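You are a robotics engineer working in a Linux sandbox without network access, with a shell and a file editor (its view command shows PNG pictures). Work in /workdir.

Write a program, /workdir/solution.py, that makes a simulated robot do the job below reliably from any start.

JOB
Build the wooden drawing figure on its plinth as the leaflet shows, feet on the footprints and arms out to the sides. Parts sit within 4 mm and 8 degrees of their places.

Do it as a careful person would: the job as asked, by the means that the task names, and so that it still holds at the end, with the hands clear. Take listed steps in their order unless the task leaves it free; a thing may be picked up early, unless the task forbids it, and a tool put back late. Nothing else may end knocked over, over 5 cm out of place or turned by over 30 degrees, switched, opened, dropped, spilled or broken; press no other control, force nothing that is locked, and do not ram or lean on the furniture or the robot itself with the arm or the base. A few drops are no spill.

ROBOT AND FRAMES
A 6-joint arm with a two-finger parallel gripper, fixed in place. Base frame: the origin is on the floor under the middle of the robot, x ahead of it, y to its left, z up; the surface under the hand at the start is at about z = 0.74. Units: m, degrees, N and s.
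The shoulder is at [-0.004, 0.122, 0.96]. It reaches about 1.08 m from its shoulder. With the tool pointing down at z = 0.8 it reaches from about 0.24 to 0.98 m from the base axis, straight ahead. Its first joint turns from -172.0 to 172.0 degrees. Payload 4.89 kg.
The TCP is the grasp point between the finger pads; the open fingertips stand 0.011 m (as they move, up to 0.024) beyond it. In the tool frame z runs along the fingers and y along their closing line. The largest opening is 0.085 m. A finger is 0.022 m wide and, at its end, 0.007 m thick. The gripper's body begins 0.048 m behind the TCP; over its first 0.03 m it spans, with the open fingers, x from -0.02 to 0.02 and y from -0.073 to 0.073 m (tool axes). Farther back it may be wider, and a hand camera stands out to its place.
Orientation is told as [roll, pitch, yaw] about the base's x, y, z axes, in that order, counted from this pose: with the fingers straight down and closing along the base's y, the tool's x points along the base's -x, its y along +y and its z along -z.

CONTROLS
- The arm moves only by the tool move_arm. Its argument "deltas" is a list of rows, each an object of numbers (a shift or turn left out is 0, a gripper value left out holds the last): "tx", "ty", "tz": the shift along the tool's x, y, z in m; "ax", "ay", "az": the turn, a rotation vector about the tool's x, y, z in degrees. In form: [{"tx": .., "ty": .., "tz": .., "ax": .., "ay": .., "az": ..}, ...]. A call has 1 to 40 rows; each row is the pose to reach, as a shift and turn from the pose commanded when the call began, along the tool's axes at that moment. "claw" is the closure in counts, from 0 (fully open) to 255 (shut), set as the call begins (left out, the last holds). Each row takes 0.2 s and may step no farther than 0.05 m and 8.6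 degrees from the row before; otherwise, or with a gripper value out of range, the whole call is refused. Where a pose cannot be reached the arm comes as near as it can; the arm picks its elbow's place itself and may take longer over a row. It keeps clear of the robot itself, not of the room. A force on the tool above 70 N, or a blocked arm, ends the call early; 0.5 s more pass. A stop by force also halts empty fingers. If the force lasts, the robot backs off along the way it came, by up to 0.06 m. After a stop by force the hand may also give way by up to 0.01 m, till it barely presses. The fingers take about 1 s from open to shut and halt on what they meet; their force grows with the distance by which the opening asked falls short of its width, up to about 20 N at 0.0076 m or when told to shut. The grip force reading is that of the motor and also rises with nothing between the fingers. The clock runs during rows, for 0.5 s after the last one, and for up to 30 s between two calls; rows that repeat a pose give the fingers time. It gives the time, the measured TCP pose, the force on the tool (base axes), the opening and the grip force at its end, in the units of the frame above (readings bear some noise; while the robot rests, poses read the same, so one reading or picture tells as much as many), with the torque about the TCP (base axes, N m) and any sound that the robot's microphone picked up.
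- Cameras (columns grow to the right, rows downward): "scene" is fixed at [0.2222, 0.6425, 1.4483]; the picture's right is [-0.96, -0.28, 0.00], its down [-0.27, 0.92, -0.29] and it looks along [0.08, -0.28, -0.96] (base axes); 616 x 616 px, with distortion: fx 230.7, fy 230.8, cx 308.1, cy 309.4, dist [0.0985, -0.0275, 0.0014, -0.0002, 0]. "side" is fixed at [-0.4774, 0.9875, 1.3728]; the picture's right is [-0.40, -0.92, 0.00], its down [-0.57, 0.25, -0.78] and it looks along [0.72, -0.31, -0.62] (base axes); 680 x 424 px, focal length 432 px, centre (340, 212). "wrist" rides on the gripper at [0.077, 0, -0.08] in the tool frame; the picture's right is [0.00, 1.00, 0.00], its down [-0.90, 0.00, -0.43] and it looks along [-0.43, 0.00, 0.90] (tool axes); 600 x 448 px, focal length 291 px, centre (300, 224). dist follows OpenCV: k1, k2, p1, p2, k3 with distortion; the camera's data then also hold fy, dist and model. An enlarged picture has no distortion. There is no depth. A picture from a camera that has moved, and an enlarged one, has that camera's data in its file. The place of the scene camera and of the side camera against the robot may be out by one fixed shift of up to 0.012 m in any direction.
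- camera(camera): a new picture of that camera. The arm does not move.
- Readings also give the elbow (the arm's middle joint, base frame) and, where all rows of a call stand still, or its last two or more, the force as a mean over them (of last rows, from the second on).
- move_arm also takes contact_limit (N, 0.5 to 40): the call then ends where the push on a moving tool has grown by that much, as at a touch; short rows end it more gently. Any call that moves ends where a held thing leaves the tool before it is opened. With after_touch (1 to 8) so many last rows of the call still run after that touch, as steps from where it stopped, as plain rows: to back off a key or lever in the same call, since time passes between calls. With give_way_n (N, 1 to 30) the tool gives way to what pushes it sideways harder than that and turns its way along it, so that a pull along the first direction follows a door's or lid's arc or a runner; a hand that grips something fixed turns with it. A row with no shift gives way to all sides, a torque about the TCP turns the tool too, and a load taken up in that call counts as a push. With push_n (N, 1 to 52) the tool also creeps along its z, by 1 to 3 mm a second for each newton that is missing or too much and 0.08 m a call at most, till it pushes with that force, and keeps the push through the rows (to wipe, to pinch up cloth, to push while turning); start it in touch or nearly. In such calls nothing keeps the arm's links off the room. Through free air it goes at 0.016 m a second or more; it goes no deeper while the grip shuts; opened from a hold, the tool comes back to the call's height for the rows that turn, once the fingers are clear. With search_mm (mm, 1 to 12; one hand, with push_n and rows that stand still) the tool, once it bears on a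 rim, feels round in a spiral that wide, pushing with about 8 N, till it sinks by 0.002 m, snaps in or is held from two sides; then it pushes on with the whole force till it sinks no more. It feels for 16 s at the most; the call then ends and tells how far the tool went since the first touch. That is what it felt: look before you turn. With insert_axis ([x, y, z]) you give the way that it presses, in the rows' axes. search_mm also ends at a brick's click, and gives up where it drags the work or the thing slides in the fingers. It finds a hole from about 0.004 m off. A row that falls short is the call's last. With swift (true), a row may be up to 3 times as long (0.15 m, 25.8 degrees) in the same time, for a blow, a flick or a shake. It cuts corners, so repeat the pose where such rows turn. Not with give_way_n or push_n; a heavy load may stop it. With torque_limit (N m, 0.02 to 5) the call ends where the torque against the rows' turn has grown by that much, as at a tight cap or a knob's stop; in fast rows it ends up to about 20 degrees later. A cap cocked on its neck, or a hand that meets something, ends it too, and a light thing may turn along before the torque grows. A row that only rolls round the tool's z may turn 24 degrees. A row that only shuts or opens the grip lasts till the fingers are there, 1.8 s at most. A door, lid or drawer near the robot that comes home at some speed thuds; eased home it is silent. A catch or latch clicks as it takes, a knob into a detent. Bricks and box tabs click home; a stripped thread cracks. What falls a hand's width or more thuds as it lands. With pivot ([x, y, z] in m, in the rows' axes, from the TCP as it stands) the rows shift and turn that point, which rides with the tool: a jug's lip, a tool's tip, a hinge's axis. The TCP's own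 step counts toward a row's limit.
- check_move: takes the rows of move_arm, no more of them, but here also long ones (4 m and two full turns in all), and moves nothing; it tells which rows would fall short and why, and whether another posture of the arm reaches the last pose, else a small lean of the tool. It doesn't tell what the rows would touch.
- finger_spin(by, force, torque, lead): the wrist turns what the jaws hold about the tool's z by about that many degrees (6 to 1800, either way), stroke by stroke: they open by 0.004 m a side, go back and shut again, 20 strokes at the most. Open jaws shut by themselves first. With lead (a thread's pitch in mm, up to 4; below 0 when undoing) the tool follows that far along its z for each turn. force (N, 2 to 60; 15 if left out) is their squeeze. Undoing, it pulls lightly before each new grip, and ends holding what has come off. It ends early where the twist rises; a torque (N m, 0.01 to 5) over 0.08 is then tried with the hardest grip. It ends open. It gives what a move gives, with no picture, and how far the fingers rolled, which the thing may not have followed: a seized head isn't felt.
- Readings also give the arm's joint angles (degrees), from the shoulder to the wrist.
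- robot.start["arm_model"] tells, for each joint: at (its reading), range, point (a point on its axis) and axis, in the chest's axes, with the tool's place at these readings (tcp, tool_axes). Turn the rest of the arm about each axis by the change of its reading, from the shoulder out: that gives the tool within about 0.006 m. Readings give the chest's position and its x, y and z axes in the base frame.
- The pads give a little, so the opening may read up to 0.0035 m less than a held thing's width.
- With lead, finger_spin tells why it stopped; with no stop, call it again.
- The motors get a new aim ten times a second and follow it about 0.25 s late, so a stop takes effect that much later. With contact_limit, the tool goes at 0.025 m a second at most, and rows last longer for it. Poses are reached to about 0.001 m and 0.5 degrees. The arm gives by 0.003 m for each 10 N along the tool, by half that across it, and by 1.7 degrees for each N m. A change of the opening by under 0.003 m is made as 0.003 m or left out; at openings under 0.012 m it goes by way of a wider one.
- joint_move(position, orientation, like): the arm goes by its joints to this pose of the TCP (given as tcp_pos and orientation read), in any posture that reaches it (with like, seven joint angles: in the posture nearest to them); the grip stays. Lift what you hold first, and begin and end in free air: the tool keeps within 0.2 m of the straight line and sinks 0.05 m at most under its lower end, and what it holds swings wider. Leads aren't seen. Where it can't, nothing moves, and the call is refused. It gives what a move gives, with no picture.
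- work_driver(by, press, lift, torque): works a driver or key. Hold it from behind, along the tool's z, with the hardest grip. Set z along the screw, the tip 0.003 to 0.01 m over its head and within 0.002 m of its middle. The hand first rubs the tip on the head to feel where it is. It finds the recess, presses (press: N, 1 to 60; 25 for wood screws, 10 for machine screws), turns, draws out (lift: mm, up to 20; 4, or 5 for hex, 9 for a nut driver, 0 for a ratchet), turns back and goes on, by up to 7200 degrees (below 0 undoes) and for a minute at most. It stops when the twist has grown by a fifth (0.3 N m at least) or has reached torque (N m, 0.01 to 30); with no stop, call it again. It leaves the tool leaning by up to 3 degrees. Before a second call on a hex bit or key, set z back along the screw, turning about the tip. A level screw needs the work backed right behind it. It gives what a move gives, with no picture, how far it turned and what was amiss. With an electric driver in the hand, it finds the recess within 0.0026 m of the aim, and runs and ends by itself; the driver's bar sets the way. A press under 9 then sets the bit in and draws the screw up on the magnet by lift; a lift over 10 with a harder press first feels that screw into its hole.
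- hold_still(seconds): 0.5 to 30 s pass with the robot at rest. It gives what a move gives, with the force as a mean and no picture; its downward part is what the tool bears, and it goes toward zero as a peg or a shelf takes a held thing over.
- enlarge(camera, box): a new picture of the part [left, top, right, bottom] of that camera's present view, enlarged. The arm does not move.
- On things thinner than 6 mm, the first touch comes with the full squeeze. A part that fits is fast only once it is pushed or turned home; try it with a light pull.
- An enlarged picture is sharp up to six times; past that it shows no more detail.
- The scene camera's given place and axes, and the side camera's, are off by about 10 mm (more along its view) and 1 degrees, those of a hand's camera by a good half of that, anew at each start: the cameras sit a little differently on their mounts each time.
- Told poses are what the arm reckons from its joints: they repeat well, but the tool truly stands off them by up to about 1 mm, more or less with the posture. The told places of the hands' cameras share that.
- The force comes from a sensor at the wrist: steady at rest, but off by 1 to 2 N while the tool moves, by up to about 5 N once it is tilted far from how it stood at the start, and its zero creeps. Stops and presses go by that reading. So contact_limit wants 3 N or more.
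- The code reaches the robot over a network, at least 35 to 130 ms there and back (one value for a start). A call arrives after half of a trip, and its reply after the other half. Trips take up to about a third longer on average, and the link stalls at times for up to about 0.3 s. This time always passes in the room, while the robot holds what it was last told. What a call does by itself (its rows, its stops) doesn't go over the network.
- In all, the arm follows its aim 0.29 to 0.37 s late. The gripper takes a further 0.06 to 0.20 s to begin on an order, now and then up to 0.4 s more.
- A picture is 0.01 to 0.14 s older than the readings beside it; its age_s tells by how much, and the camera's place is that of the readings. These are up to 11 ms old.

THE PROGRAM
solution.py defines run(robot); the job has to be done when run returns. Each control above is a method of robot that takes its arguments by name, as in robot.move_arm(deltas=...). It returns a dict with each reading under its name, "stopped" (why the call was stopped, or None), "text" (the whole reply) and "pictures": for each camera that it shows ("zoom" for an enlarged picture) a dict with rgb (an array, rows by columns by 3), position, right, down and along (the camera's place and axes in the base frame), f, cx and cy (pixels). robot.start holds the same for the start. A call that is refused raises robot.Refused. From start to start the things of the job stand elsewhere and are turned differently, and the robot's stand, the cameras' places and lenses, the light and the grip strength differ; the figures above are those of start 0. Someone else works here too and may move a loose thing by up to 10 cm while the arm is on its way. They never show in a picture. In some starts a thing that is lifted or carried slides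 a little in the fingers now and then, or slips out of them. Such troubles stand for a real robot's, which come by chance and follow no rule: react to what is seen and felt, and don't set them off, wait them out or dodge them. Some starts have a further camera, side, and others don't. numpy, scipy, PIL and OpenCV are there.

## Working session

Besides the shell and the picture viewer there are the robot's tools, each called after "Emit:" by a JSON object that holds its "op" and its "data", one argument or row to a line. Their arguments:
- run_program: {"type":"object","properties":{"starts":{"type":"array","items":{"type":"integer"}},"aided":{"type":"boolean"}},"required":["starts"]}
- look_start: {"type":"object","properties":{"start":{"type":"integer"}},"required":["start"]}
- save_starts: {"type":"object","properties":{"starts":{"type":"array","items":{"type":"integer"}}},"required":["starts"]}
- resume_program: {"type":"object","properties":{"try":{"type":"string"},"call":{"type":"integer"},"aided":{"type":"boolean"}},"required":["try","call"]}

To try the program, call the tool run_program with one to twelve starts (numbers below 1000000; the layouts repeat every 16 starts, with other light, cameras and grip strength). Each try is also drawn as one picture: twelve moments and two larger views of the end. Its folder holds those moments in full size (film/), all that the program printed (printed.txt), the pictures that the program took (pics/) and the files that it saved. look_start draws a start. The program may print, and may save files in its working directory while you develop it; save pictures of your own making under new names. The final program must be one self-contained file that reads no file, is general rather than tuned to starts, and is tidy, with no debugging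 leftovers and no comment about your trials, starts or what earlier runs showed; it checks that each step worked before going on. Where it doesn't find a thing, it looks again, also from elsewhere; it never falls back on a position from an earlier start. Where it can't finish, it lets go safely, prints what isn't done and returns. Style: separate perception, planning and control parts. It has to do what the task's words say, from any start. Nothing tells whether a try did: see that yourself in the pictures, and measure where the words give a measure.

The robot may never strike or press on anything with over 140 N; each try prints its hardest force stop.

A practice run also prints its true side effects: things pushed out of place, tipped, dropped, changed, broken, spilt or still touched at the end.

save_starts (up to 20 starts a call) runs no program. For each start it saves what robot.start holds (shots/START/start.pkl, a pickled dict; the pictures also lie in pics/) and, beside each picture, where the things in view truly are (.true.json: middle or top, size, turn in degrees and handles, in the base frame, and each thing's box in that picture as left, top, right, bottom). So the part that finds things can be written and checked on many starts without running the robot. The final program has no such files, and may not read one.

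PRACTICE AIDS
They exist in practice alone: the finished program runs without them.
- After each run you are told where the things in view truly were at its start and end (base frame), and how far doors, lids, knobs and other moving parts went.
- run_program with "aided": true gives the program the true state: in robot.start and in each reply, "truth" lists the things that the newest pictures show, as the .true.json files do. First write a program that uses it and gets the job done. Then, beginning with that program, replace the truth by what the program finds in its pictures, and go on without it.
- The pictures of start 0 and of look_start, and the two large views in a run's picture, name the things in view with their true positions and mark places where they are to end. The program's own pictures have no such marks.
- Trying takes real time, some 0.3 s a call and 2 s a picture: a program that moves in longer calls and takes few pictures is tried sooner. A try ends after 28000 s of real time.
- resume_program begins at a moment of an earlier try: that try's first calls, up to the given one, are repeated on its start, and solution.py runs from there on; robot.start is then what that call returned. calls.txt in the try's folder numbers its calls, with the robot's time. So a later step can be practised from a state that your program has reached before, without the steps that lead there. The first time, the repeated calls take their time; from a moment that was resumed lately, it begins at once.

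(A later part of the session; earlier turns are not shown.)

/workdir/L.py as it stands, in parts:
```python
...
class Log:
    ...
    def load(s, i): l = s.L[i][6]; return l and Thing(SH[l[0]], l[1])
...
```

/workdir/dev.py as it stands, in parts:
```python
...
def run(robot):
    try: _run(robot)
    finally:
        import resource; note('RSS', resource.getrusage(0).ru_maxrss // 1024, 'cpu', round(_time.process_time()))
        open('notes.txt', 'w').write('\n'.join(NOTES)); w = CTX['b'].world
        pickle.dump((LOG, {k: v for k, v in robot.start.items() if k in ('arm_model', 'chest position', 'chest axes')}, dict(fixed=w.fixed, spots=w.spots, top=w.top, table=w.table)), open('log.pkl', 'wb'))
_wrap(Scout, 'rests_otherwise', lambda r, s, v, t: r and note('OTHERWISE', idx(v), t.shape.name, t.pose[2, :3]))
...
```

```bash
cd /workdir && ls runs/047_start222/pics | grep png | sed -n '150,360p' | tr '\n' ' '; echo; sed -n 2120,2369p solution.py
```

```text
349_zoom.png 354_zoom.png 356_zoom.png 358_zoom.png 360_zoom.png 363_zoom.png 364_zoom.png 369_zoom.png 371_zoom.png 373_zoom.png 378_zoom.png 380_zoom.png 383_zoom.png 385_zoom.png 387_zoom.png 388_zoom.png 394_zoom.png 396_zoom.png 398_zoom.png 404_zoom.png 406_zoom.png 408_zoom.png 410_zoom.png 412_zoom.png 413_zoom.png 420_zoom.png 422_zoom.png 424_zoom.png 429_zoom.png 431_zoom.png 433_zoom.png 435_zoom.png 437_zoom.png 439_zoom.png 443_zoom.png 445_zoom.png 447_zoom.png 448_zoom.png 457_zoom.png 459_zoom.png 461_zoom.png 464_zoom.png 466_zoom.png 468_zoom.png 470_zoom.png 473_zoom.png 475_zoom.png 477_zoom.png 479_zoom.png 481_zoom.png 483_zoom.png 485_zoom.png 487_zoom.png 490_zoom.png 492_zoom.png 494_zoom.png 496_zoom.png 498_zoom.png 500_zoom.png 503_zoom.png 505_zoom.png 507_zoom.png 514_zoom.png 516_zoom.png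 518_zoom.png 523_zoom.png 525_zoom.png 536_zoom.png 538_zoom.png 540_zoom.png 542_zoom.png 544_zoom.png 546_zoom.png 548_zoom.png 552_zoom.png 554_zoom.png 556_zoom.png 558_zoom.png 560_zoom.png 562_zoom.png 564_zoom.png 566_zoom.png 568_zoom.png 570_zoom.png 572_zoom.png 574_zoom.png 584_zoom.png 586_zoom.png 588_zoom.png 590_zoom.png 592_zoom.png 594_zoom.png 596_zoom.png 599_zoom.png 601_zoom.png 603_zoom.png 606_zoom.png 608_zoom.png 610_zoom.png 612_zoom.png 614_zoom.png 616_zoom.png 618_zoom.png 620_zoom.png 622_zoom.png 634_zoom.png 636_zoom.png 638_zoom.png 640_zoom.png 642_zoom.png 644_zoom.png 646_zoom.png 649_zoom.png 651_zoom.png 653_zoom.png 656_zoom.png 658_zoom.png 660_zoom.png 662_zoom.png 664_zoom.png 666_zoom.png 668_zoom.png 671_zoom.png 673_zoom.png 683_zoom.png 685_zoom.png 687_zoom.png 689_zoom.png 691_zoom.png 693_zoom.png 695_zoom.png 698_zoom.png 700_zoom.png 702_zoom.png 704_zoom.png 706_zoom.png 708_zoom.png 710_zoom.png 712_zoom.png 714_zoom.png 716_zoom.png 719_zoom.png 721_zoom.png 730_zoom.png 732_zoom.png 734_zoom.png 736_zoom.png 738_zoom.png 740_zoom.png 742_zoom.png 745_zoom.png 747_zoom.png 750_zoom.png 752_zoom.png 754_zoom.png 756_zoom.png 758_zoom.png 760_zoom.png 762_zoom.png 764_zoom.png 767_zoom.png 769_zoom.png 778_zoom.png 780_zoom.png 782_zoom.png 785_zoom.png 787_zoom.png 789_zoom.png 791_zoom.png 794_zoom.png 796_zoom.png 798_zoom.png 800_zoom.png 802_zoom.png 804_zoom.png 806_zoom.png 808_zoom.png 810_zoom.png 812_zoom.png 814_zoom.png 816_zoom.png 818_zoom.png 820_zoom.png 823_zoom.png 828_zoom.png 834_zoom.png 836_zoom.png 838_zoom.png 839_zoom.png 845_zoom.png 851_zoom.png 853_zoom.png 856_zoom.png 857_zoom.png 862_zoom.png 864_zoom.png 866_zoom.png 871_zoom.png 873_zoom.png 875_zoom.png 877_zoom.png 879_zoom.png 
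        others = self.world.things(thing)
        body = fit_loose(views, thing, others, doubt)
        newest = fit_loose(views[-1:], Thing(thing.shape, body.pose), others, 0.1)
        if not (body.support > 0.58 and body.seen and newest.seen):
            self.world.loose.remove(thing)
            raise Trouble(f"the {thing.shape.name} is not where it was")
        thing.pose = body.pose


# ======================================================================================
# Control, part 3: the job
# ======================================================================================

class Builder:
    HOVER = 0.035
    DESCENT = (25, 20, 16, 13, 11, 9, 7, 5, 3, 1.5, 0)  # mm over the seat
    MOST_TROUBLES = 14
    MOST_IMPASSES = 3
    MOST_MOVES = 12  # for one step
    SETBACKS = (Trouble, ValueError, RuntimeError, cv2.error)  # fits raise the others when pictures show too little

    def __init__(self, robot):
        self.arm, self.world = Arm(robot), World(Kinematics(robot.start))
        self.scout, self.planner = Scout(self.arm, self.world), Planner(self.world)
        self.doubt_at = None  # where something went wrong, until the table has been checked
        self.reviewed = True  # whether the table has been checked since the last move
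        self.moves, self.regrasps = Counter(), Counter()  # by step
        self.trued = []  # the parts in place whose bearing has been seen to
        self.impasses = 0

    def build(self):
        """Works until the figure stands or too much has gone wrong; tells whether it stands."""
        for _ in range(self.MOST_TROUBLES):
            try:
                while self.impasses < self.MOST_IMPASSES:
                    if not self.advance():
                        return True
            except self.SETBACKS as trouble:
                print(f"Trouble: {trouble}.")
                self.doubt_at = self.arm.pose[:3, 3] if self.doubt_at is None else self.doubt_at
        return False

    def advance(self):
        """Does the next thing that is due; tells whether there was one."""
        world = self.world
        if self.arm.load:
            self.set_aside()
        elif not world.steps[0].thing:
            self.scout.first_look()
            self.doubt_at = world.plinth[:3, 3] if world.missing else None
        elif self.doubt_at is not None:
            self.scout.review(self.doubt_at)
            self.doubt_at, self.reviewed, self.trued = None, True, []
        elif world.open_steps:
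            self.work_on(world.open_steps[0])
        else:
            self.confirm()
            return False
        return True

    def work_on(self, step):
        self.impasses += 1
        if self.moves[step] >= self.MOST_MOVES:
            raise Trouble(f"no move brings the {step.name} to its place")
        for other in self.world.steps[1:] * 2:
            if other.thing and other.shape is step.parents[0].shape:
                self.true_up(other)
        for parent in step.parents:
            if abs(parent.yaw_error(self.world.plinth)) > 15 * DEG:
                raise Trouble(f"the {parent.name} is turned too far to build on")
        move = self.planner.early_move(step) or self.planner.next_move(step)
        if move is None:
            raise Trouble(f"the {step.name} is missing or can't be taken")
        self.impasses = 0
        self.moves[step] += 1
        (self.carry_out if move.grasp.width else self.push)(move)

    def carry_out(self, move):
        try:
            move = self.take(move)
        except Trouble:
            self.planner.failed.append(move.thing.pose @ move.grasp.tool)
            raise
        if move:
            self.reviewed = False
            (self.fit_on if move.step else self.set_down)(move)

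    def push(self, move):
        """Pushes a part along the table with the shut fingers; it has to be looked for afterwards."""
        arm, start = self.arm, move.thing.pose @ move.grasp.tool
        self.planner.failed.append(start)
        self.scout.travel(backed_off(start), 0)
        arm.set_fingers(0)
        self.world.loose.remove(move.thing)
        self.doubt_at = move.goal[:3, 3]
        if arm.slide(start, stride=0.01, contact_limit=5):
            arm.slide(move.goal @ move.grasp.tool, stride=0.003, contact_limit=5)
        arm.slide(backed_off(arm.aim), stride=0.01)

    def take(self, move):
        """Looks at a part closely and lifts it; gives the move as it then stands, or None if a new plan is needed."""
        arm, world, scout, thing = self.arm, self.world, self.scout, move.thing
        hover = backed_off(thing.pose @ move.grasp.tool)
        views = scout.views_round(hover, thing.points, thing.points, move.grasp.opening, space=world.wary_space())
        if scout.rests_otherwise(views, thing):
            return None
        scout.locate(views, thing)
        move = self.planner.again(move, hover)
        scout.travel(backed_off(thing.pose @ move.grasp.tool), move.grasp.opening)
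        if not self.reviewed and stray_wood(arm.look(), world.things() + world.leaflet, thing.middle):
            raise Trouble(f"something has come to lie beside the {thing.shape.name}")
        scout.locate(views + [arm.look(thing.points)], thing, 0.15)
        tool = thing.pose @ move.grasp.tool
        if not (arm.slide(tool, stride=0.01, contact_limit=6) and arm.grip(thing, move.grasp)):
            arm.release(move.grasp)
            arm.slide(backed_off(tool))
            world.loose.remove(thing)
            raise Trouble(f"the fingers did not get the {thing.shape.name}")
        world.loose.remove(thing)
        arm.slide(shifted(tool, Z * LIFT), stride=0.006)
        return move

    def set_down(self, move):
        """Stands the held part on the table, feeling for the top."""
        arm = self.arm
        self.scout.travel(shifted(move.goal @ inverse(arm.load.pose), Z * LIFT))
        firm = self.check_grasp()
        tool = move.goal @ inverse(arm.load.pose)
        spare = min(arm.grasp.bottom(tool) - self.world.table - MM, 0.003)
        if not (firm or self.has_room(shifted(tool, Z * (0.003 - spare)))):
            raise Trouble(f"the {arm.load.shape.name} has slid too far to be put down here")
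        if arm.slide(shifted(tool, Z * (0.008 - spare)), stride=0.006, contact_limit=4):
            arm.slide(shifted(tool, Z * -spare), stride=0.0007, contact_limit=3.5)
        self.world.loose.append(settled(arm.held, self.world.table))
        arm.release(arm.grasp)
        arm.slide(backed_off(arm.aim), stride=0.008)

    def set_aside(self):
        """Puts the held part down in the open, to be taken afresh."""
        arm = self.arm
        grasp = replace(arm.grasp, tool=inverse(arm.load.pose))
        move = self.planner.staging(arm.held, grasp=grasp)
        if move is None:
            raise Trouble(f"there is no place to put the {arm.load.shape.name} down")
        self.set_down(move)

    def fit_on(self, move):
        """Lowers the held part onto its pegs, lets go, and checks that it sits there."""
        arm, world, step = self.arm, self.world, move.step
        spin = (inverse(step.seat(world.plinth)) @ move.goal)[:3, :3]

        def tool_at(height):
            return step.seat(world.plinth) @ pose_of(Z * (height - step.overshoot), spin) @ inverse(arm.load.pose)

        for _ in range(3):
            self.aim(step, tool_at(self.HOVER))
            self.scout.travel(tool_at(0.03))
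            if not self.check_grasp() and (self.regrasps[step] < 3 or not self.has_room(tool_at(0))):
                print(f"The {step.name} has slid in the fingers.")
                self.regrasps[step] += 1
                return
            arm.send([tool_at(height * MM) for height in self.DESCENT], 2, contact_limit=9)
            if gap(arm.pose, tool_at(0))[0] < 0.003:
                break
            arm.slide(tool_at(self.HOVER), stride=0.005)
        else:
            raise Trouble(f"the {step.name} did not go onto its peg")
        step.thing = Thing(step.shape, step.seat(world.plinth))
        arm.release(arm.grasp)
        arm.slide(backed_off(arm.aim), stride=0.01)
        views = self.scout.views_round(arm.aim, step.thing.points, self.focus(step))
        body = fit_figure(views, world.linked(step), world.things())[step]
        if not body.seen or np.linalg.norm(body.pose[:3, 3] - step.socket) > 0.0035:
            raise Trouble(f"the {step.name} may not sit on its peg")

    def true_up(self, step):
        """Sets a topmost part straight on its peg if it is not. An upper arm is looked at in any case."""
        arm, world, thing = self.arm, self.world, step.thing
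        if thing in self.trued or world.borne_by(step) or (step.straight(world.plinth) and step.shape is not UPPER_ARM):
            return
        self.trued.append(thing)
        for _, grasp in self.planner.picks(thing, True)[:1] * 3:
            views = self.scout.views_round(backed_off(thing.pose @ grasp.tool), thing.points, self.focus(step),
                                           grasp.opening)
            if not fit_figure(views, world.linked(step), world.things())[step].seen or step.straight(world.plinth):
                return
            self.trued = [thing]  # the others may turn with it
            tool, seat = thing.pose @ grasp.tool, step.seat_at(yaw_of(thing.pose) - step.yaw_error(world.plinth))
            self.scout.travel(backed_off(tool), grasp.opening)
            if arm.slide(tool, stride=0.01, contact_limit=4) and arm.grip(thing, grasp):
                arm.slide(shifted(seat, Z * -step.overshoot) @ grasp.tool, contact_limit=4)
                thing.pose = arm.held.pose
            arm.release(grasp)
            arm.slide(backed_off(arm.aim), stride=0.01)

    def focus(self, step):
        """The points that a close picture of a part in place should take in."""
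        steps = self.world.linked(step) if step.shape in (UPPER_ARM, FOREARM) else [step]
        return np.concatenate([other.thing.points for other in steps])

    def check_grasp(self):
        """Measures the part in the fingers; tells whether it sits there as it was taken."""
        arm = self.arm
        body, firm = fit_held(arm.look(arm.held.points, 1.3), arm.load)
        if body.support > 0.55:
            arm.load.pose = body.pose
        return firm

    def has_room(self, tool):
        """Whether the hand can let go at this pose and back off from it."""
        space = self.world.space()
        return all(space.clearance(pose, self.arm.grasp.opening) > 0 for pose in (tool, backed_off(tool)))

    def aim(self, step, hover):
        """Measures the pegs for the held part from beside its place."""
        world = self.world
        steps = [other for other in world.steps if any(other in world.linked(parent) for parent in step.parents)]
        bearers = np.concatenate([parent.thing.points for parent in step.parents])
        views = self.scout.views_round(hover, bearers[np.linalg.norm(bearers - step.socket, axis=1) < 0.025],
                                       bearers[bearers[:, 2] > step.socket[2] - 0.06], margin=1.4)
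        bodies = fit_figure(views, steps, world.things())
        if any(body.length > 0.02 and not (body.seen and body.support > 0.5) for body in map(bodies.get, step.parents)):
            raise Trouble(f"the peg for the {step.name} is not where it was")

    def confirm(self):
        """Checks the finished figure."""
        self.scout.check_figure()
        for step in self.world.steps[1:]:
            if not step.thing:
                raise Trouble(f"the {step.name} is not in its place")
            self.true_up(step)

    def finish(self):
        """Leaves the hand empty and clear of everything, as far as that can be done safely."""
        for _ in range(3):
            try:
                if self.arm.load:
                    self.set_aside()
                self.scout.withdraw()
                return
            except self.SETBACKS as trouble:
                print(f"Trouble: {trouble}.")


def run(robot):
    builder = Builder(robot)
    confirmed = builder.build()
    builder.finish()
    faults = builder.world.faults or ([] if confirmed else ["the last check"])
    print("Not done: " + ", ".join(faults) if faults else "The figure is built.")
```

```bash
cd /workdir && cat src/h_scout.py
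```

```text
# ======================================================================================
# Control, part 2: going to look, and keeping what is known of the table up to date
# ======================================================================================

class Scout:
    HIGH = 0.41  # above the table; clear of the leaflet and of the finished figure

    def __init__(self, arm, world):
        self.arm, self.world = arm, world

    def travel(self, goal, opening=None):
        """Goes to a tool pose round all that is known, and sets empty fingers to the opening on the way."""
        arm = self.arm
        way, rooms = self.world.space().route(arm.aim, goal, max(opening or 0, arm.opening), arm.load)
        arm.follow(way, rooms, **({} if opening is None else {"claw": arm.claw_for(opening)}))

    def tour(self, poses, opening=None):
        """Visits those of the poses that can be reached safely; yields the number of each on arrival."""
        for number, pose in enumerate(poses):
            if self.world.space().clearance(pose, max(opening or 0, self.arm.opening), self.arm.load) > Space.TIGHT:
                try:
                    self.travel(pose, opening)
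                except NoWay:
                    continue
                yield number

    def views_from(self, poses, points, opening=None, margin=1.15):
        views = [self.arm.look(points, margin) for _ in self.tour(poses, opening)]
        if not views:
            raise Trouble("there is no place to look from")
        return views

    def views_round(self, hover, wanted, points, opening=None, margin=1.15, space=None):
        """Close views of the points from beside a hovering pose, in which the hand doesn't hide the wanted ones."""
        poses = viewpoints(space or self.world.space(), hover, wanted, opening or self.arm.opening, self.arm.load)
        return self.views_from(poses, points, opening, margin)

    def rise(self, radius=None):
        """Takes the hand up above everything, if asked also to a radius from the robot, and opens it there."""
        aim, kinematics = self.arm.aim, self.world.kinematics
        out = (aim[:3, 3] - kinematics.base) * (1, 1, 0)
        place = kinematics.base + unit(out) * (radius or np.linalg.norm(out))
        place[2] = self.world.table + self.HIGH
        bearings = (yaw_of(aim @ pose_of(rotation=TOOL_DOWN)), outward_bearing(kinematics, place))
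        poses = (kinematics.nearest_reached(pose_of(place, turn(Z * bearing) @ TOOL_DOWN)) for bearing in bearings)
        if next(self.tour([pose for pose in poses if pose is not None]), None) is None:
            raise Trouble("there is no clear way up")
        if not self.arm.load:
            self.arm.set_fingers(WIDEST)

    def withdraw(self):
        self.rise(0.45)

    def find_plinth(self):
        """Looks all round, from here and then from farther to each side, until the plinth shows."""
        kinematics, table = self.world.kinematics, self.world.table
        here = self.arm.aim[:3, 3] - kinematics.base
        places = [kinematics.base + turn(Z * pan * DEG) @ here for pan in (0, 35, -35, 70, -70)]
        poses = [pose_of(place, turn(Z * (outward_bearing(kinematics, place) + turned * DEG)) @ TOOL_DOWN)
                 for place in places for turned in (0, 80, 155, -80)]
        for _ in self.tour(poses):
            for place in plinth_places(self.arm.look(), table):
                body = fit_plinth([self.arm.look(PLINTH.points * 1.3 + place)], place)
                if body.support > 0.58:
                    return Thing(PLINTH, body.pose)
        raise Trouble("the plinth is nowhere to be seen")

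    def first_look(self):
        """Finds the plinth, calibrates the camera on it, and maps the table."""
        arm, world = self.arm, self.world
        self.rise()
        plinth = self.find_plinth()
        centre, rim_points = (*plinth.pose[:2, 3], world.table), apply(plinth.pose, PLINTH.points * 1.2)
        pairs = [(arm.look(), arm.look(rim_points))
                 for _ in self.tour(ring_round(world.kinematics, np.array(centre), 0.36, 8))]
        views, close = (list(some) for some in zip(*pairs))
        arm.white = table_white(views, plinth.pose)
        for view in views + close:
            view.white = arm.white
        for last in (False, True):
            arm.mount, body = calibrate(close, plinth)
            plinth, world.table = Thing(PLINTH, body.pose), body.pose[2, 3]
            for view in views:
                view.mount = arm.mount
            world.leaflet = [leaflet for leaflet in [find_leaflet(views, world.table)] if leaflet]
            world.fixed = np.concatenate([np.zeros((0, 3))] + [apply(leaflet.pose, leaflet.shape.skin(8 * MM))
                                                               for leaflet in world.leaflet])
            if not last:
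                close += self.views_from(calibration_poses(world.kinematics, plinth.middle), rim_points)
        if not body.seen:
            arm.mount = np.eye(4)
            raise Trouble("the camera could not be calibrated")
        world.steps[0].thing = plinth
        self.find_parts(views, plinth.pose[:3, 3])
        low, world.spots, world.top = survey_ground(views, world.table, world.things(), world.things() + world.leaflet)
        world.fixed = np.r_[world.fixed, low]

    def find_parts(self, views, centre):
        """Finds missing parts in wide views, and goes back to those views' places to tell them apart close up."""
        world = self.world
        for _ in range(3):
            known = world.things() + world.leaflet
            shapes = list(dict.fromkeys(world.missing))
            guesses = list(Finder(views, world.table, known, shapes).run(centre, 0.6)) if shapes else []
            rough = [some[0] for some in guesses]
            chosen = [telling_views(views, thing, known + rough) for thing in rough]
            visits, close = [view for view in views[::-1] if any(view in some for some in chosen)], [[] for _ in rough]
            for number in self.tour([view.tool for view in visits]):
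                for thing, wanted, taken in zip(rough, chosen, close):
                    if visits[number] in wanted:
                        taken.append(self.arm.look(thing.middle + 0.045 * np.r_[np.eye(3), -np.eye(3)]))
            sightings = [identify(taken, some, known + [thing for thing in rough if thing is not some[0]], world.table)
                         for taken, some in zip(close, guesses) if len(taken) > 1]
            found = share_out(sightings, world.missing)
            world.loose += found
            if not found:
                return

    def search(self, centre):
        """Looks round a point, forgets loose parts that aren't where they were, and finds missing ones."""
        world = self.world
        centre = np.array((*centre[:2], world.table))
        views = [self.arm.look() for _ in self.tour(ring_round(world.kinematics, centre, self.HIGH, 7), WIDEST)]
        world.loose = [thing for thing in world.loose if still_there(views, thing, world.things(thing))]
        self.find_parts(views, centre)

    def review(self, lost_at):
        """Checks the whole table anew, and searches farther afield while a part is missing."""
        world = self.world
        self.rise()
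        self.check_plinth()
        self.check_figure()
        plinth = world.plinth[:3, 3]
        self.search(plinth)
        afield = [plinth + 0.4 * heading(yaw_of(world.plinth) + angle * DEG) for angle in (-90, -30, -150, 20, 160)]
        for centre in [lost_at] + sorted(afield, key=lambda point: np.linalg.norm(point - lost_at)):
            if world.missing:
                self.search(centre)

    def front_views(self, points):
        """Close views of a piece of the figure from in front."""
        middle, ahead = (points.min(0) + points.max(0)) / 2, yaw_of(self.world.plinth) + np.pi / 2
        poses = (looking_at(middle, 0.27, ahead + turned * DEG, 12 * DEG) for turned in (-50, 0, 50))
        return self.views_from([pose for pose in map(self.world.kinematics.nearest_reached, poses) if pose is not None],
                               points)

    def check_plinth(self):
        """Makes sure of the plinth's place; if it has been moved, the figure has gone with it."""
        world, plinth = self.world, self.world.steps[0].thing
        outward = outward_bearing(world.kinematics, plinth.middle)
        poses = [looking_at(plinth.middle, 0.5, outward + turned * DEG, 12 * DEG) for turned in (-40, 40)]
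        views = self.views_from(poses, apply(plinth.pose, PLINTH.points * 1.3))
        body = fit(views, plinth, [4 * MM, 4 * MM, 0.3 * MM, 0, 0, 0.03], others=world.things())
        if not body.seen:
            self.rise()
            found = self.find_plinth()
            views = self.views_from(ring_round(world.kinematics, found.pose[:3, 3], self.HIGH, 3), found.points)
            body = fit_plinth(views, found.pose[:3, 3])
        if body.seen and gap(body.pose, plinth.pose)[0] > 2 * MM:
            motion = body.pose @ inverse(plinth.pose)
            for thing in world.figure:
                thing.pose = motion @ thing.pose

    def check_figure(self):
        """Looks at the figure's topmost parts and at the places of lost ones, and counts as done what is there."""
        world = self.world
        for step in world.open_steps:
            if step.shape in world.missing and all(parent.thing for parent in step.parents):
                step.thing = Thing(step.shape, step.seat(world.plinth))
        while tops := [step for step in world.steps[1:] if step.thing and not world.borne_by(step)]:
            steps = [step for step in world.steps if any(step in world.linked(top) for top in tops)]
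            views = self.front_views(np.concatenate([step.thing.points for step in steps]))
            seen = {step for step, body in fit_figure(views, steps, world.things()).items() if body.seen}
            for step in steps:
                if step.thing and seen.isdisjoint([step, *world.borne_by(step)]) and not self.find_turned(views, step):
                    world.take_out(step)
            if all(step.thing for step in steps):
                return

    def find_turned(self, views, step):
        """Tells whether a part sits on its peg turned some other way, and notes how."""
        world, moved = self.world, [step, *self.world.borne_by(step)]
        others = world.things(*(other.thing for other in moved))
        most = 180 // step.shape.symmetry if step.shape.symmetry else 0
        turns = [step.thing.pose @ pose_of(rotation=turn(Z * angle * DEG)) for angle in range(-most, most + 1, 10)]
        body = max((fit(views, Thing(step.shape, pose), [1.5 * MM, 1.5 * MM, MM, 0.08, 0.08, 0.08], others=others)
                    for pose in turns), key=lambda body: body.support)
        if body.presence < 0.8 or np.linalg.norm(body.pose[:3, 3] - step.socket) > 0.006:
            return False
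        motion = body.pose @ inverse(step.thing.pose)
        for other in moved:
            other.thing.pose = motion @ other.thing.pose
        return True

    def rests_otherwise(self, views, thing):
        """Tells whether close views show a loose part resting another way than was thought, and notes how."""
        others, table = self.world.things(thing), self.world.table
        (merit, _), (best, other) = (identify(views, guesses, others, table)[thing.shape]
                                     for guesses in ([thing], rests_like(thing, table)))
        if best < max(merit + 0.06, 0.6):
            return False
        before, thing.pose = thing.pose, other.pose
        return thing.turn_from(before) > 20 * DEG

    def locate(self, views, thing, doubt=1.0):
        """Refines a loose part's pose; it has to be there in the newest view, too."""
        others = self.world.things(thing)
        body = fit_loose(views, thing, others, doubt)
        newest = fit_loose(views[-1:], Thing(thing.shape, body.pose), others, 0.1)
        if not (body.support > 0.58 and body.seen and newest.seen):
            self.world.loose.remove(thing)
            raise Trouble(f"the {thing.shape.name} is not where it was")
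        thing.pose = body.pose
```

```bash
cd /workdir && cat > q.py <<'EOF'
import cv2, numpy as np, json, sys
d='runs/047_start222/pics/'
names=sys.argv[1:]
ims=[]
for n in names:
    im=cv2.imread(d+n+'_zoom.png'); im=cv2.resize(im,(420,int(420*im.shape[0]/im.shape[1])))
    c=np.zeros((320,420,3),np.uint8); c[:min(320,im.shape[0])]=im[:320]
    j=json.load(open(d+n+'_zoom.json'))
    cv2.putText(c,n+' '+str(np.round(j.get('position',j.get('pos')),2)),(4,14),0,0.45,(0,255,255),1)
    ims.append(c)
while len(ims)%4: ims.append(np.zeros_like(ims[0]))
cv2.imwrite('view.png',np.vstack([np.hstack(ims[i:i+4]) for i in range(0,len(ims),4)]))
EOF
python3 q.py 490 492 494 496 498 500 503 505 804 806 808 810 812 814 816 820
```

```text
(no output)
```

View /workdir/view.png

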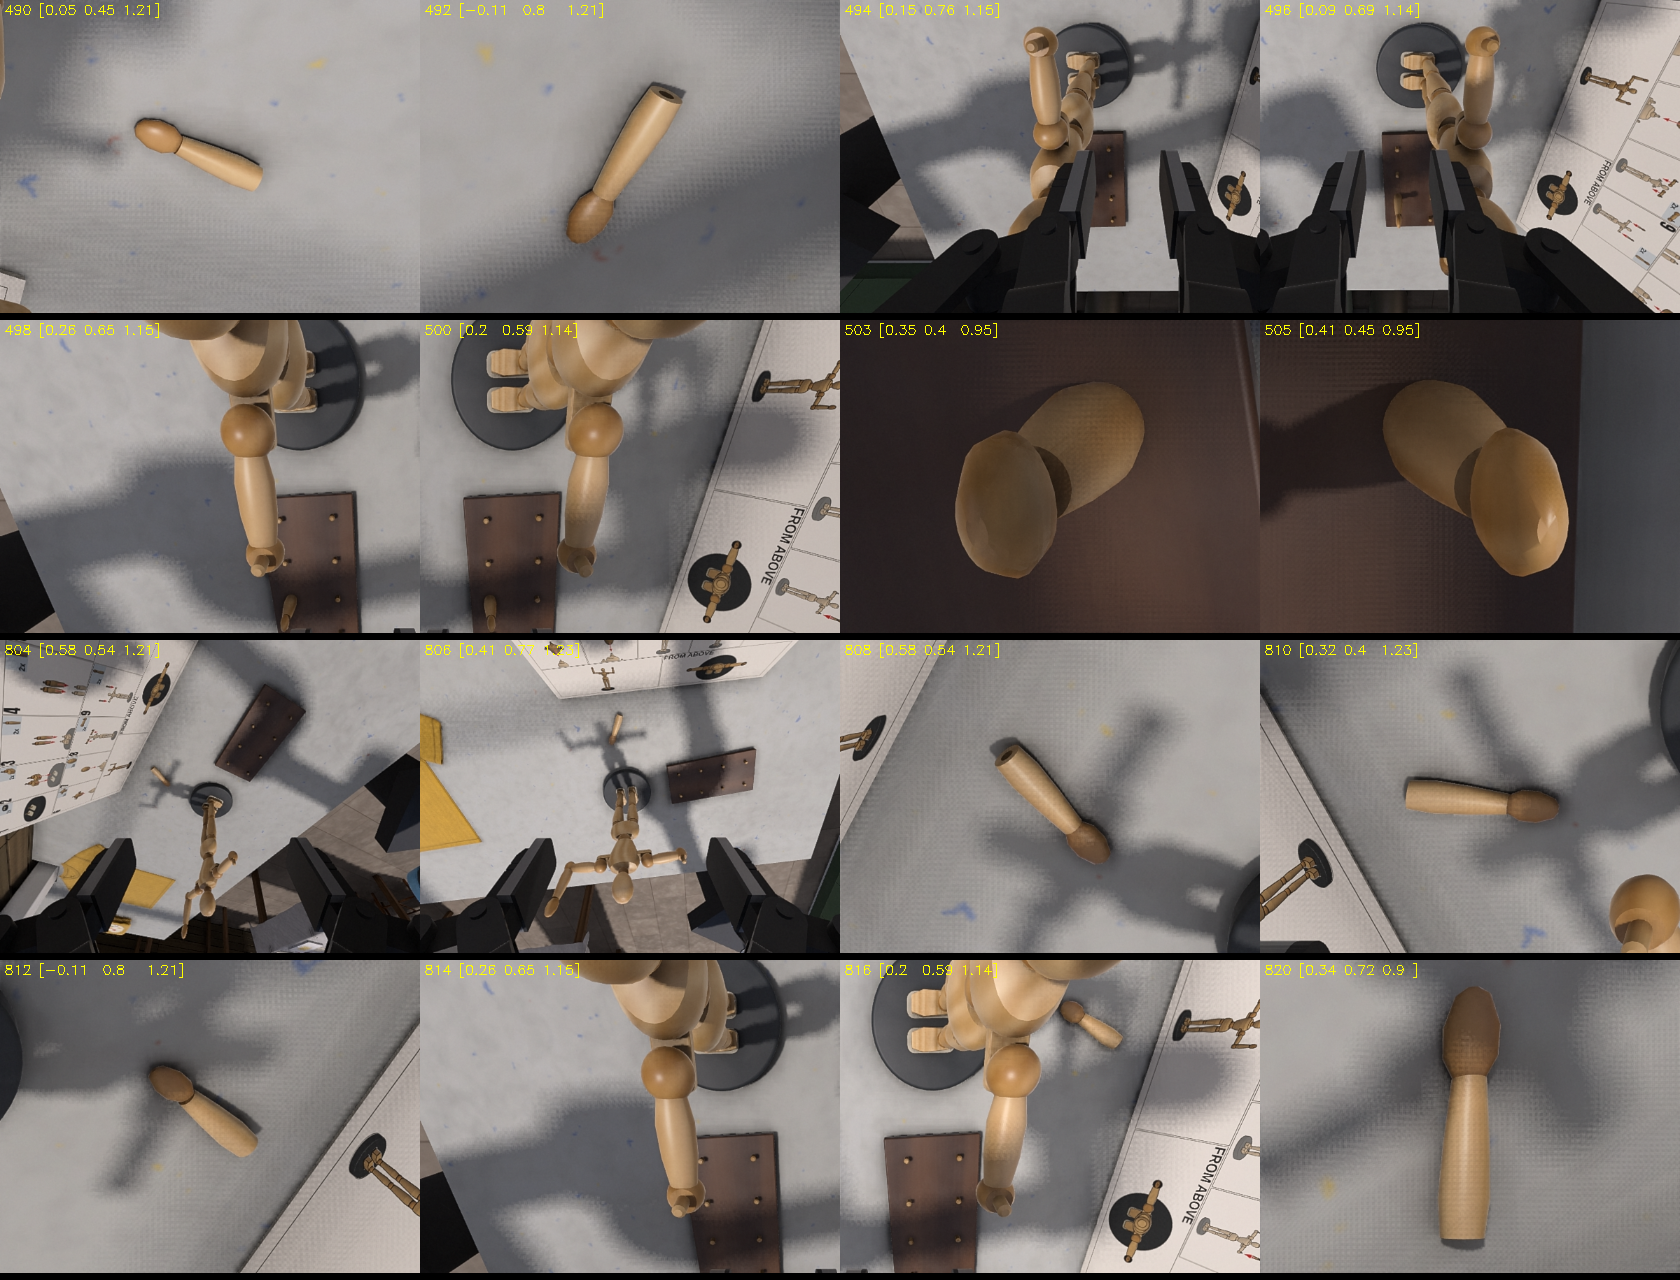

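```bash
cd /workdir && python3 q.py 490 492 525 568 570 572 574 616 618 620 622 666 668 671 673 714 716 719 721 762 764 767 769 808 && sed -n '/^class Planner/,$p' src/f_plan.py
```

```text
class Planner:
    def __init__(self, world):
        self.world = world
        self.within_reach = {}  # parts that the growing figure won't wall in, with the poses that this holds for
        self.failed = []  # tool poses at which a grasp went wrong
        self.daring = False  # whether grasps may do without the wide berth round the figure

    def next_move(self, step):
        """The move that does the step, or else one that prepares it, or None."""
        things = [thing for thing in self.world.loose if thing.shape is step.shape]
        plans = (self.fitting, self.staging, self.clearing, self.pushing)
        for self.daring, plan in itertools.product((False, True), plans):
            moves = [move for move in (plan(thing, step) for thing in things) if move]
            if moves:
                return min(moves, key=lambda move: move.cost)
        return None

    def early_move(self, step):
        """A move that brings out a part before the figure walls it in, or None."""
        self.daring = False
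        for thing in self.world.loose:
            if thing.shape is not step.shape and gap(self.within_reach.get(thing, np.eye(4)), thing.pose)[0] > 0.005:
                if not self.stays_in_reach(thing) and (move := self.staging(thing)):
                    return move
                self.within_reach[thing] = thing.pose
        return None

    def stays_in_reach(self, thing):
        last_turn = [step for step in self.world.steps if step.shape is thing.shape][-1]
        picks = picks_of(self.world.wary_space(thing, turn_of=last_turn), thing, thing.upright)
        return bool(picks) and picks[0][0] < (2.5 if thing.upright else 4.0)

    def again(self, move, like):
        """The move planned anew for its part's present pose, with the tool as near as may be to the given pose."""
        move = (self.fitting if move.step else self.staging)(move.thing, move.step, like)
        if move is None:
            raise Trouble("the part can't be taken as planned")
        return move

    def space_round(self, thing, *but):
        on_figure = thing.middle[2] > self.world.table + 0.09
        return self.world.space(*but) if on_figure or self.daring else self.world.wary_space(*but)

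    def failure_cost(self, tool):
        gaps = (gap(tool, other) for other in self.failed)
        return 1.5 * sum(distance < 0.015 and angle < 20 * DEG for distance, angle in gaps)

    def picks(self, thing, exact, like=None, extra=lambda grasp: 0.0):
        def bias(grasp):
            tool = thing.pose @ grasp.tool
            return extra(grasp) + self.failure_cost(tool) + (0 if like is None else gap(like, tool)[1])

        return picks_of(self.space_round(thing, thing), thing, exact, bias)

    def fitting(self, thing, step, like=None):
        """The best way to take an upright part straight to its seat, the camera on the seat's side of the figure."""
        if not thing.upright:
            return None
        plinth = self.world.plinth
        side = np.clip(apply(inverse(plinth), step.drawn(plinth)[:3, 3])[0] / 0.01, -1, 1)

        def blindness(tool):
            facing = tool[:3, 0] @ plinth[:3, 0]
            return 0.4 * (1 - (facing * side if abs(side) > 0.5 else abs(facing)))

        move = best_move(self.world.space(thing), thing, self.picks(thing, True, like),
                         alike(thing.shape, step.seat(plinth)), blindness)
        return move and replace(move, step=step)

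    def staging(self, thing, _=None, like=None, grasp=None):
        """The best way to set a part down in the open, as upright as can be, and to be taken on from there."""
        first, as_held = None, [TOOL_DOWN @ grasp.tool[:3, :3].T] if grasp else []
        for rotation in [*ways_up(thing), *as_held]:
            for move in itertools.islice(self.placings(thing, rotation, like, grasp), 8):
                first = first or move
                if self.leads_on(move):
                    return move
            if first and first.goal[2, 2] > 0.9:
                break
        return first

    def placings(self, thing, rotation, like=None, grasp=None):
        """Moves that set a part down with this rotation at various spots and yaws; with a grasp, it is held so."""
        cost = functools.partial(landing_cost, thing, rotation)
        picks = [(0.0, grasp)] if grasp else self.picks(thing, False, like, cost)
        if not picks or picks[0][0] == np.inf:
            return
        space = self.world.wary_space(thing)
        spots = list(enumerate(self.open_spots(thing, space)))
        for some in (spots[:2], spots[2:4], spots[4:7], spots[7:]):
            moves = []
            for (rank, spot), yaws in itertools.product(some, np.arange(0, 360, 18).reshape(4, 5) * DEG):
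                goals = [stood(thing.shape, turn(Z * yaw) @ rotation, spot) for yaw in yaws]
                move = best_move(space, thing, picks, goals)
                moves += [replace(move, cost=move.cost + 0.3 * rank)] if move else []
            yield from sorted(moves, key=lambda move: move.cost)

    def leads_on(self, move):
        """Whether there is a way for a move onto the table, and a next move from there."""
        shape, grasp = move.thing.shape, move.grasp
        start, end = (shifted(pose @ grasp.tool, Z * LIFT) for pose in (move.thing.pose, move.goal))
        try:
            self.world.space(move.thing).route(start, end, grasp.width, Thing(shape, inverse(grasp.tool)))
        except NoWay:
            return False
        moved, world = settled(Thing(shape, move.goal), self.world.table), copy.copy(self.world)
        world.loose = [thing for thing in world.loose if thing is not move.thing] + [moved]
        then, step = Planner(world), next(iter(world.open_steps), world.steps[0])
        if not moved.upright:
            return any(next(then.placings(moved, way), None) for way in ways_up(moved) if way[2, 2] > 0.9)
        return then.fitting(moved, step) is not None if step.shape is shape else then.stays_in_reach(moved)

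    def clearing(self, thing, _=None):
        """A move that takes a neighbour out of the way of a part that can't be grasped."""
        near = [other for other in self.world.loose if other is not thing and gap(other.pose, thing.pose)[0] < 0.16]
        for other in sorted(near, key=lambda other: gap(other.pose, thing.pose)[0]):
            if picks_of(self.space_round(thing, thing, other), thing, False) and (move := self.staging(other)):
                return move
        return None

    def pushing(self, thing, _=None):
        """A push that brings a part that can't be grasped to a place where it can."""
        space, cleared = self.space_round(thing), self.space_round(thing, thing)
        moves = [Move(thing, grasp, goal, cost + grasp.cost + self.failure_cost(thing.pose @ grasp.tool))
                 for cost, goal in self.push_goals(thing, cleared)
                 for grasp in pushes_of(thing, unit((goal - thing.pose)[:3, 3]), space.floor_under(thing))]
        for move in sorted(moves, key=lambda move: move.cost):
            start, end = thing.pose @ move.grasp.tool, move.goal @ move.grasp.tool
            if (working_cost(space, start, move.grasp) < np.inf and working_cost(cleared, end, move.grasp) < np.inf
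                    and all(cleared.clearance(pose, 0) > move.grasp.margin for pose in np.linspace(start, end, 20))):
                return move
        return None

    def push_goals(self, thing, space):
        """Poses that a part can be pushed to in a straight line and taken from, with their costs."""
        low = cKDTree(space.points[space.points[:, 2] < space.table + 0.04, :2])
        for angle, length in itertools.product(np.arange(0, 360, 20) * DEG, (0.06, 0.1)):
            moved = Thing(thing.shape, shifted(thing.pose, heading(angle) * length))
            track = low.query(np.linspace(thing.middle, moved.middle, 12)[:, :2])[0]
            if track.min() > min(track[0], 0.02) - 2 * MM and low.query(moved.points[:, :2])[0].min() > 0.008:
                astray = np.linalg.norm((self.world.spots - moved.middle)[:, :2], axis=1).min()
                for cost, _ in picks_of(space, settled(moved, space.table), False)[:1]:
                    yield 0.3 * cost + astray / 0.05, moved.pose

    def open_spots(self, thing, space):
        """A few places with room round them, far from the table's edge and within easy reach, the best first."""
        world = self.world
        taken = np.concatenate([world.fixed, *(other.points for other in world.things(thing))])
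        room = cKDTree(taken[:, :2]).query(world.spots[:, :2])[0]
        radius, from_figure, way = (np.linalg.norm(world.spots[:, :2] - point[:2], axis=1)
                                    for point in (world.kinematics.base, world.plinth[:3, 3], thing.middle))
        merit = (np.minimum(room, 0.1) + 0.5 * np.minimum(inset(world.spots[:, :2], world.top), 0.25)
                 - 0.1 * from_figure - 0.05 * way - 0.5 * np.maximum(np.abs(radius - 0.65) - 0.15, 0))
        merit[(room < 0.055) | (from_figure < 0.17) | (way < 0.04)] = -np.inf
        chosen = []
        for spot in world.spots[np.argsort(-merit)[:np.isfinite(merit).sum()]]:
            if len(chosen) < 10 and all(np.linalg.norm(spot - other) > 0.07 for other in chosen):
                chosen += [spot] * open_from_above(space, spot)
        return chosen


def ways_up(thing):
    """The rotations to set a part down in, the most wanted first. A squat part rights itself from a lean."""
    down = -thing.pose[2, :3]
    if thing.shape.squat and not thing.upright:
        yield turn(unit(np.cross(down, -Z)) * 20 * DEG)
    yield np.eye(3)
    if down[2] > 0.5:
        yield from (rest[:3, :3] for rest in thing.shape.rests if abs(rest[2, 2]) < 0.3)
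    if not thing.upright:
        yield thing.pose[:3, :3]
```

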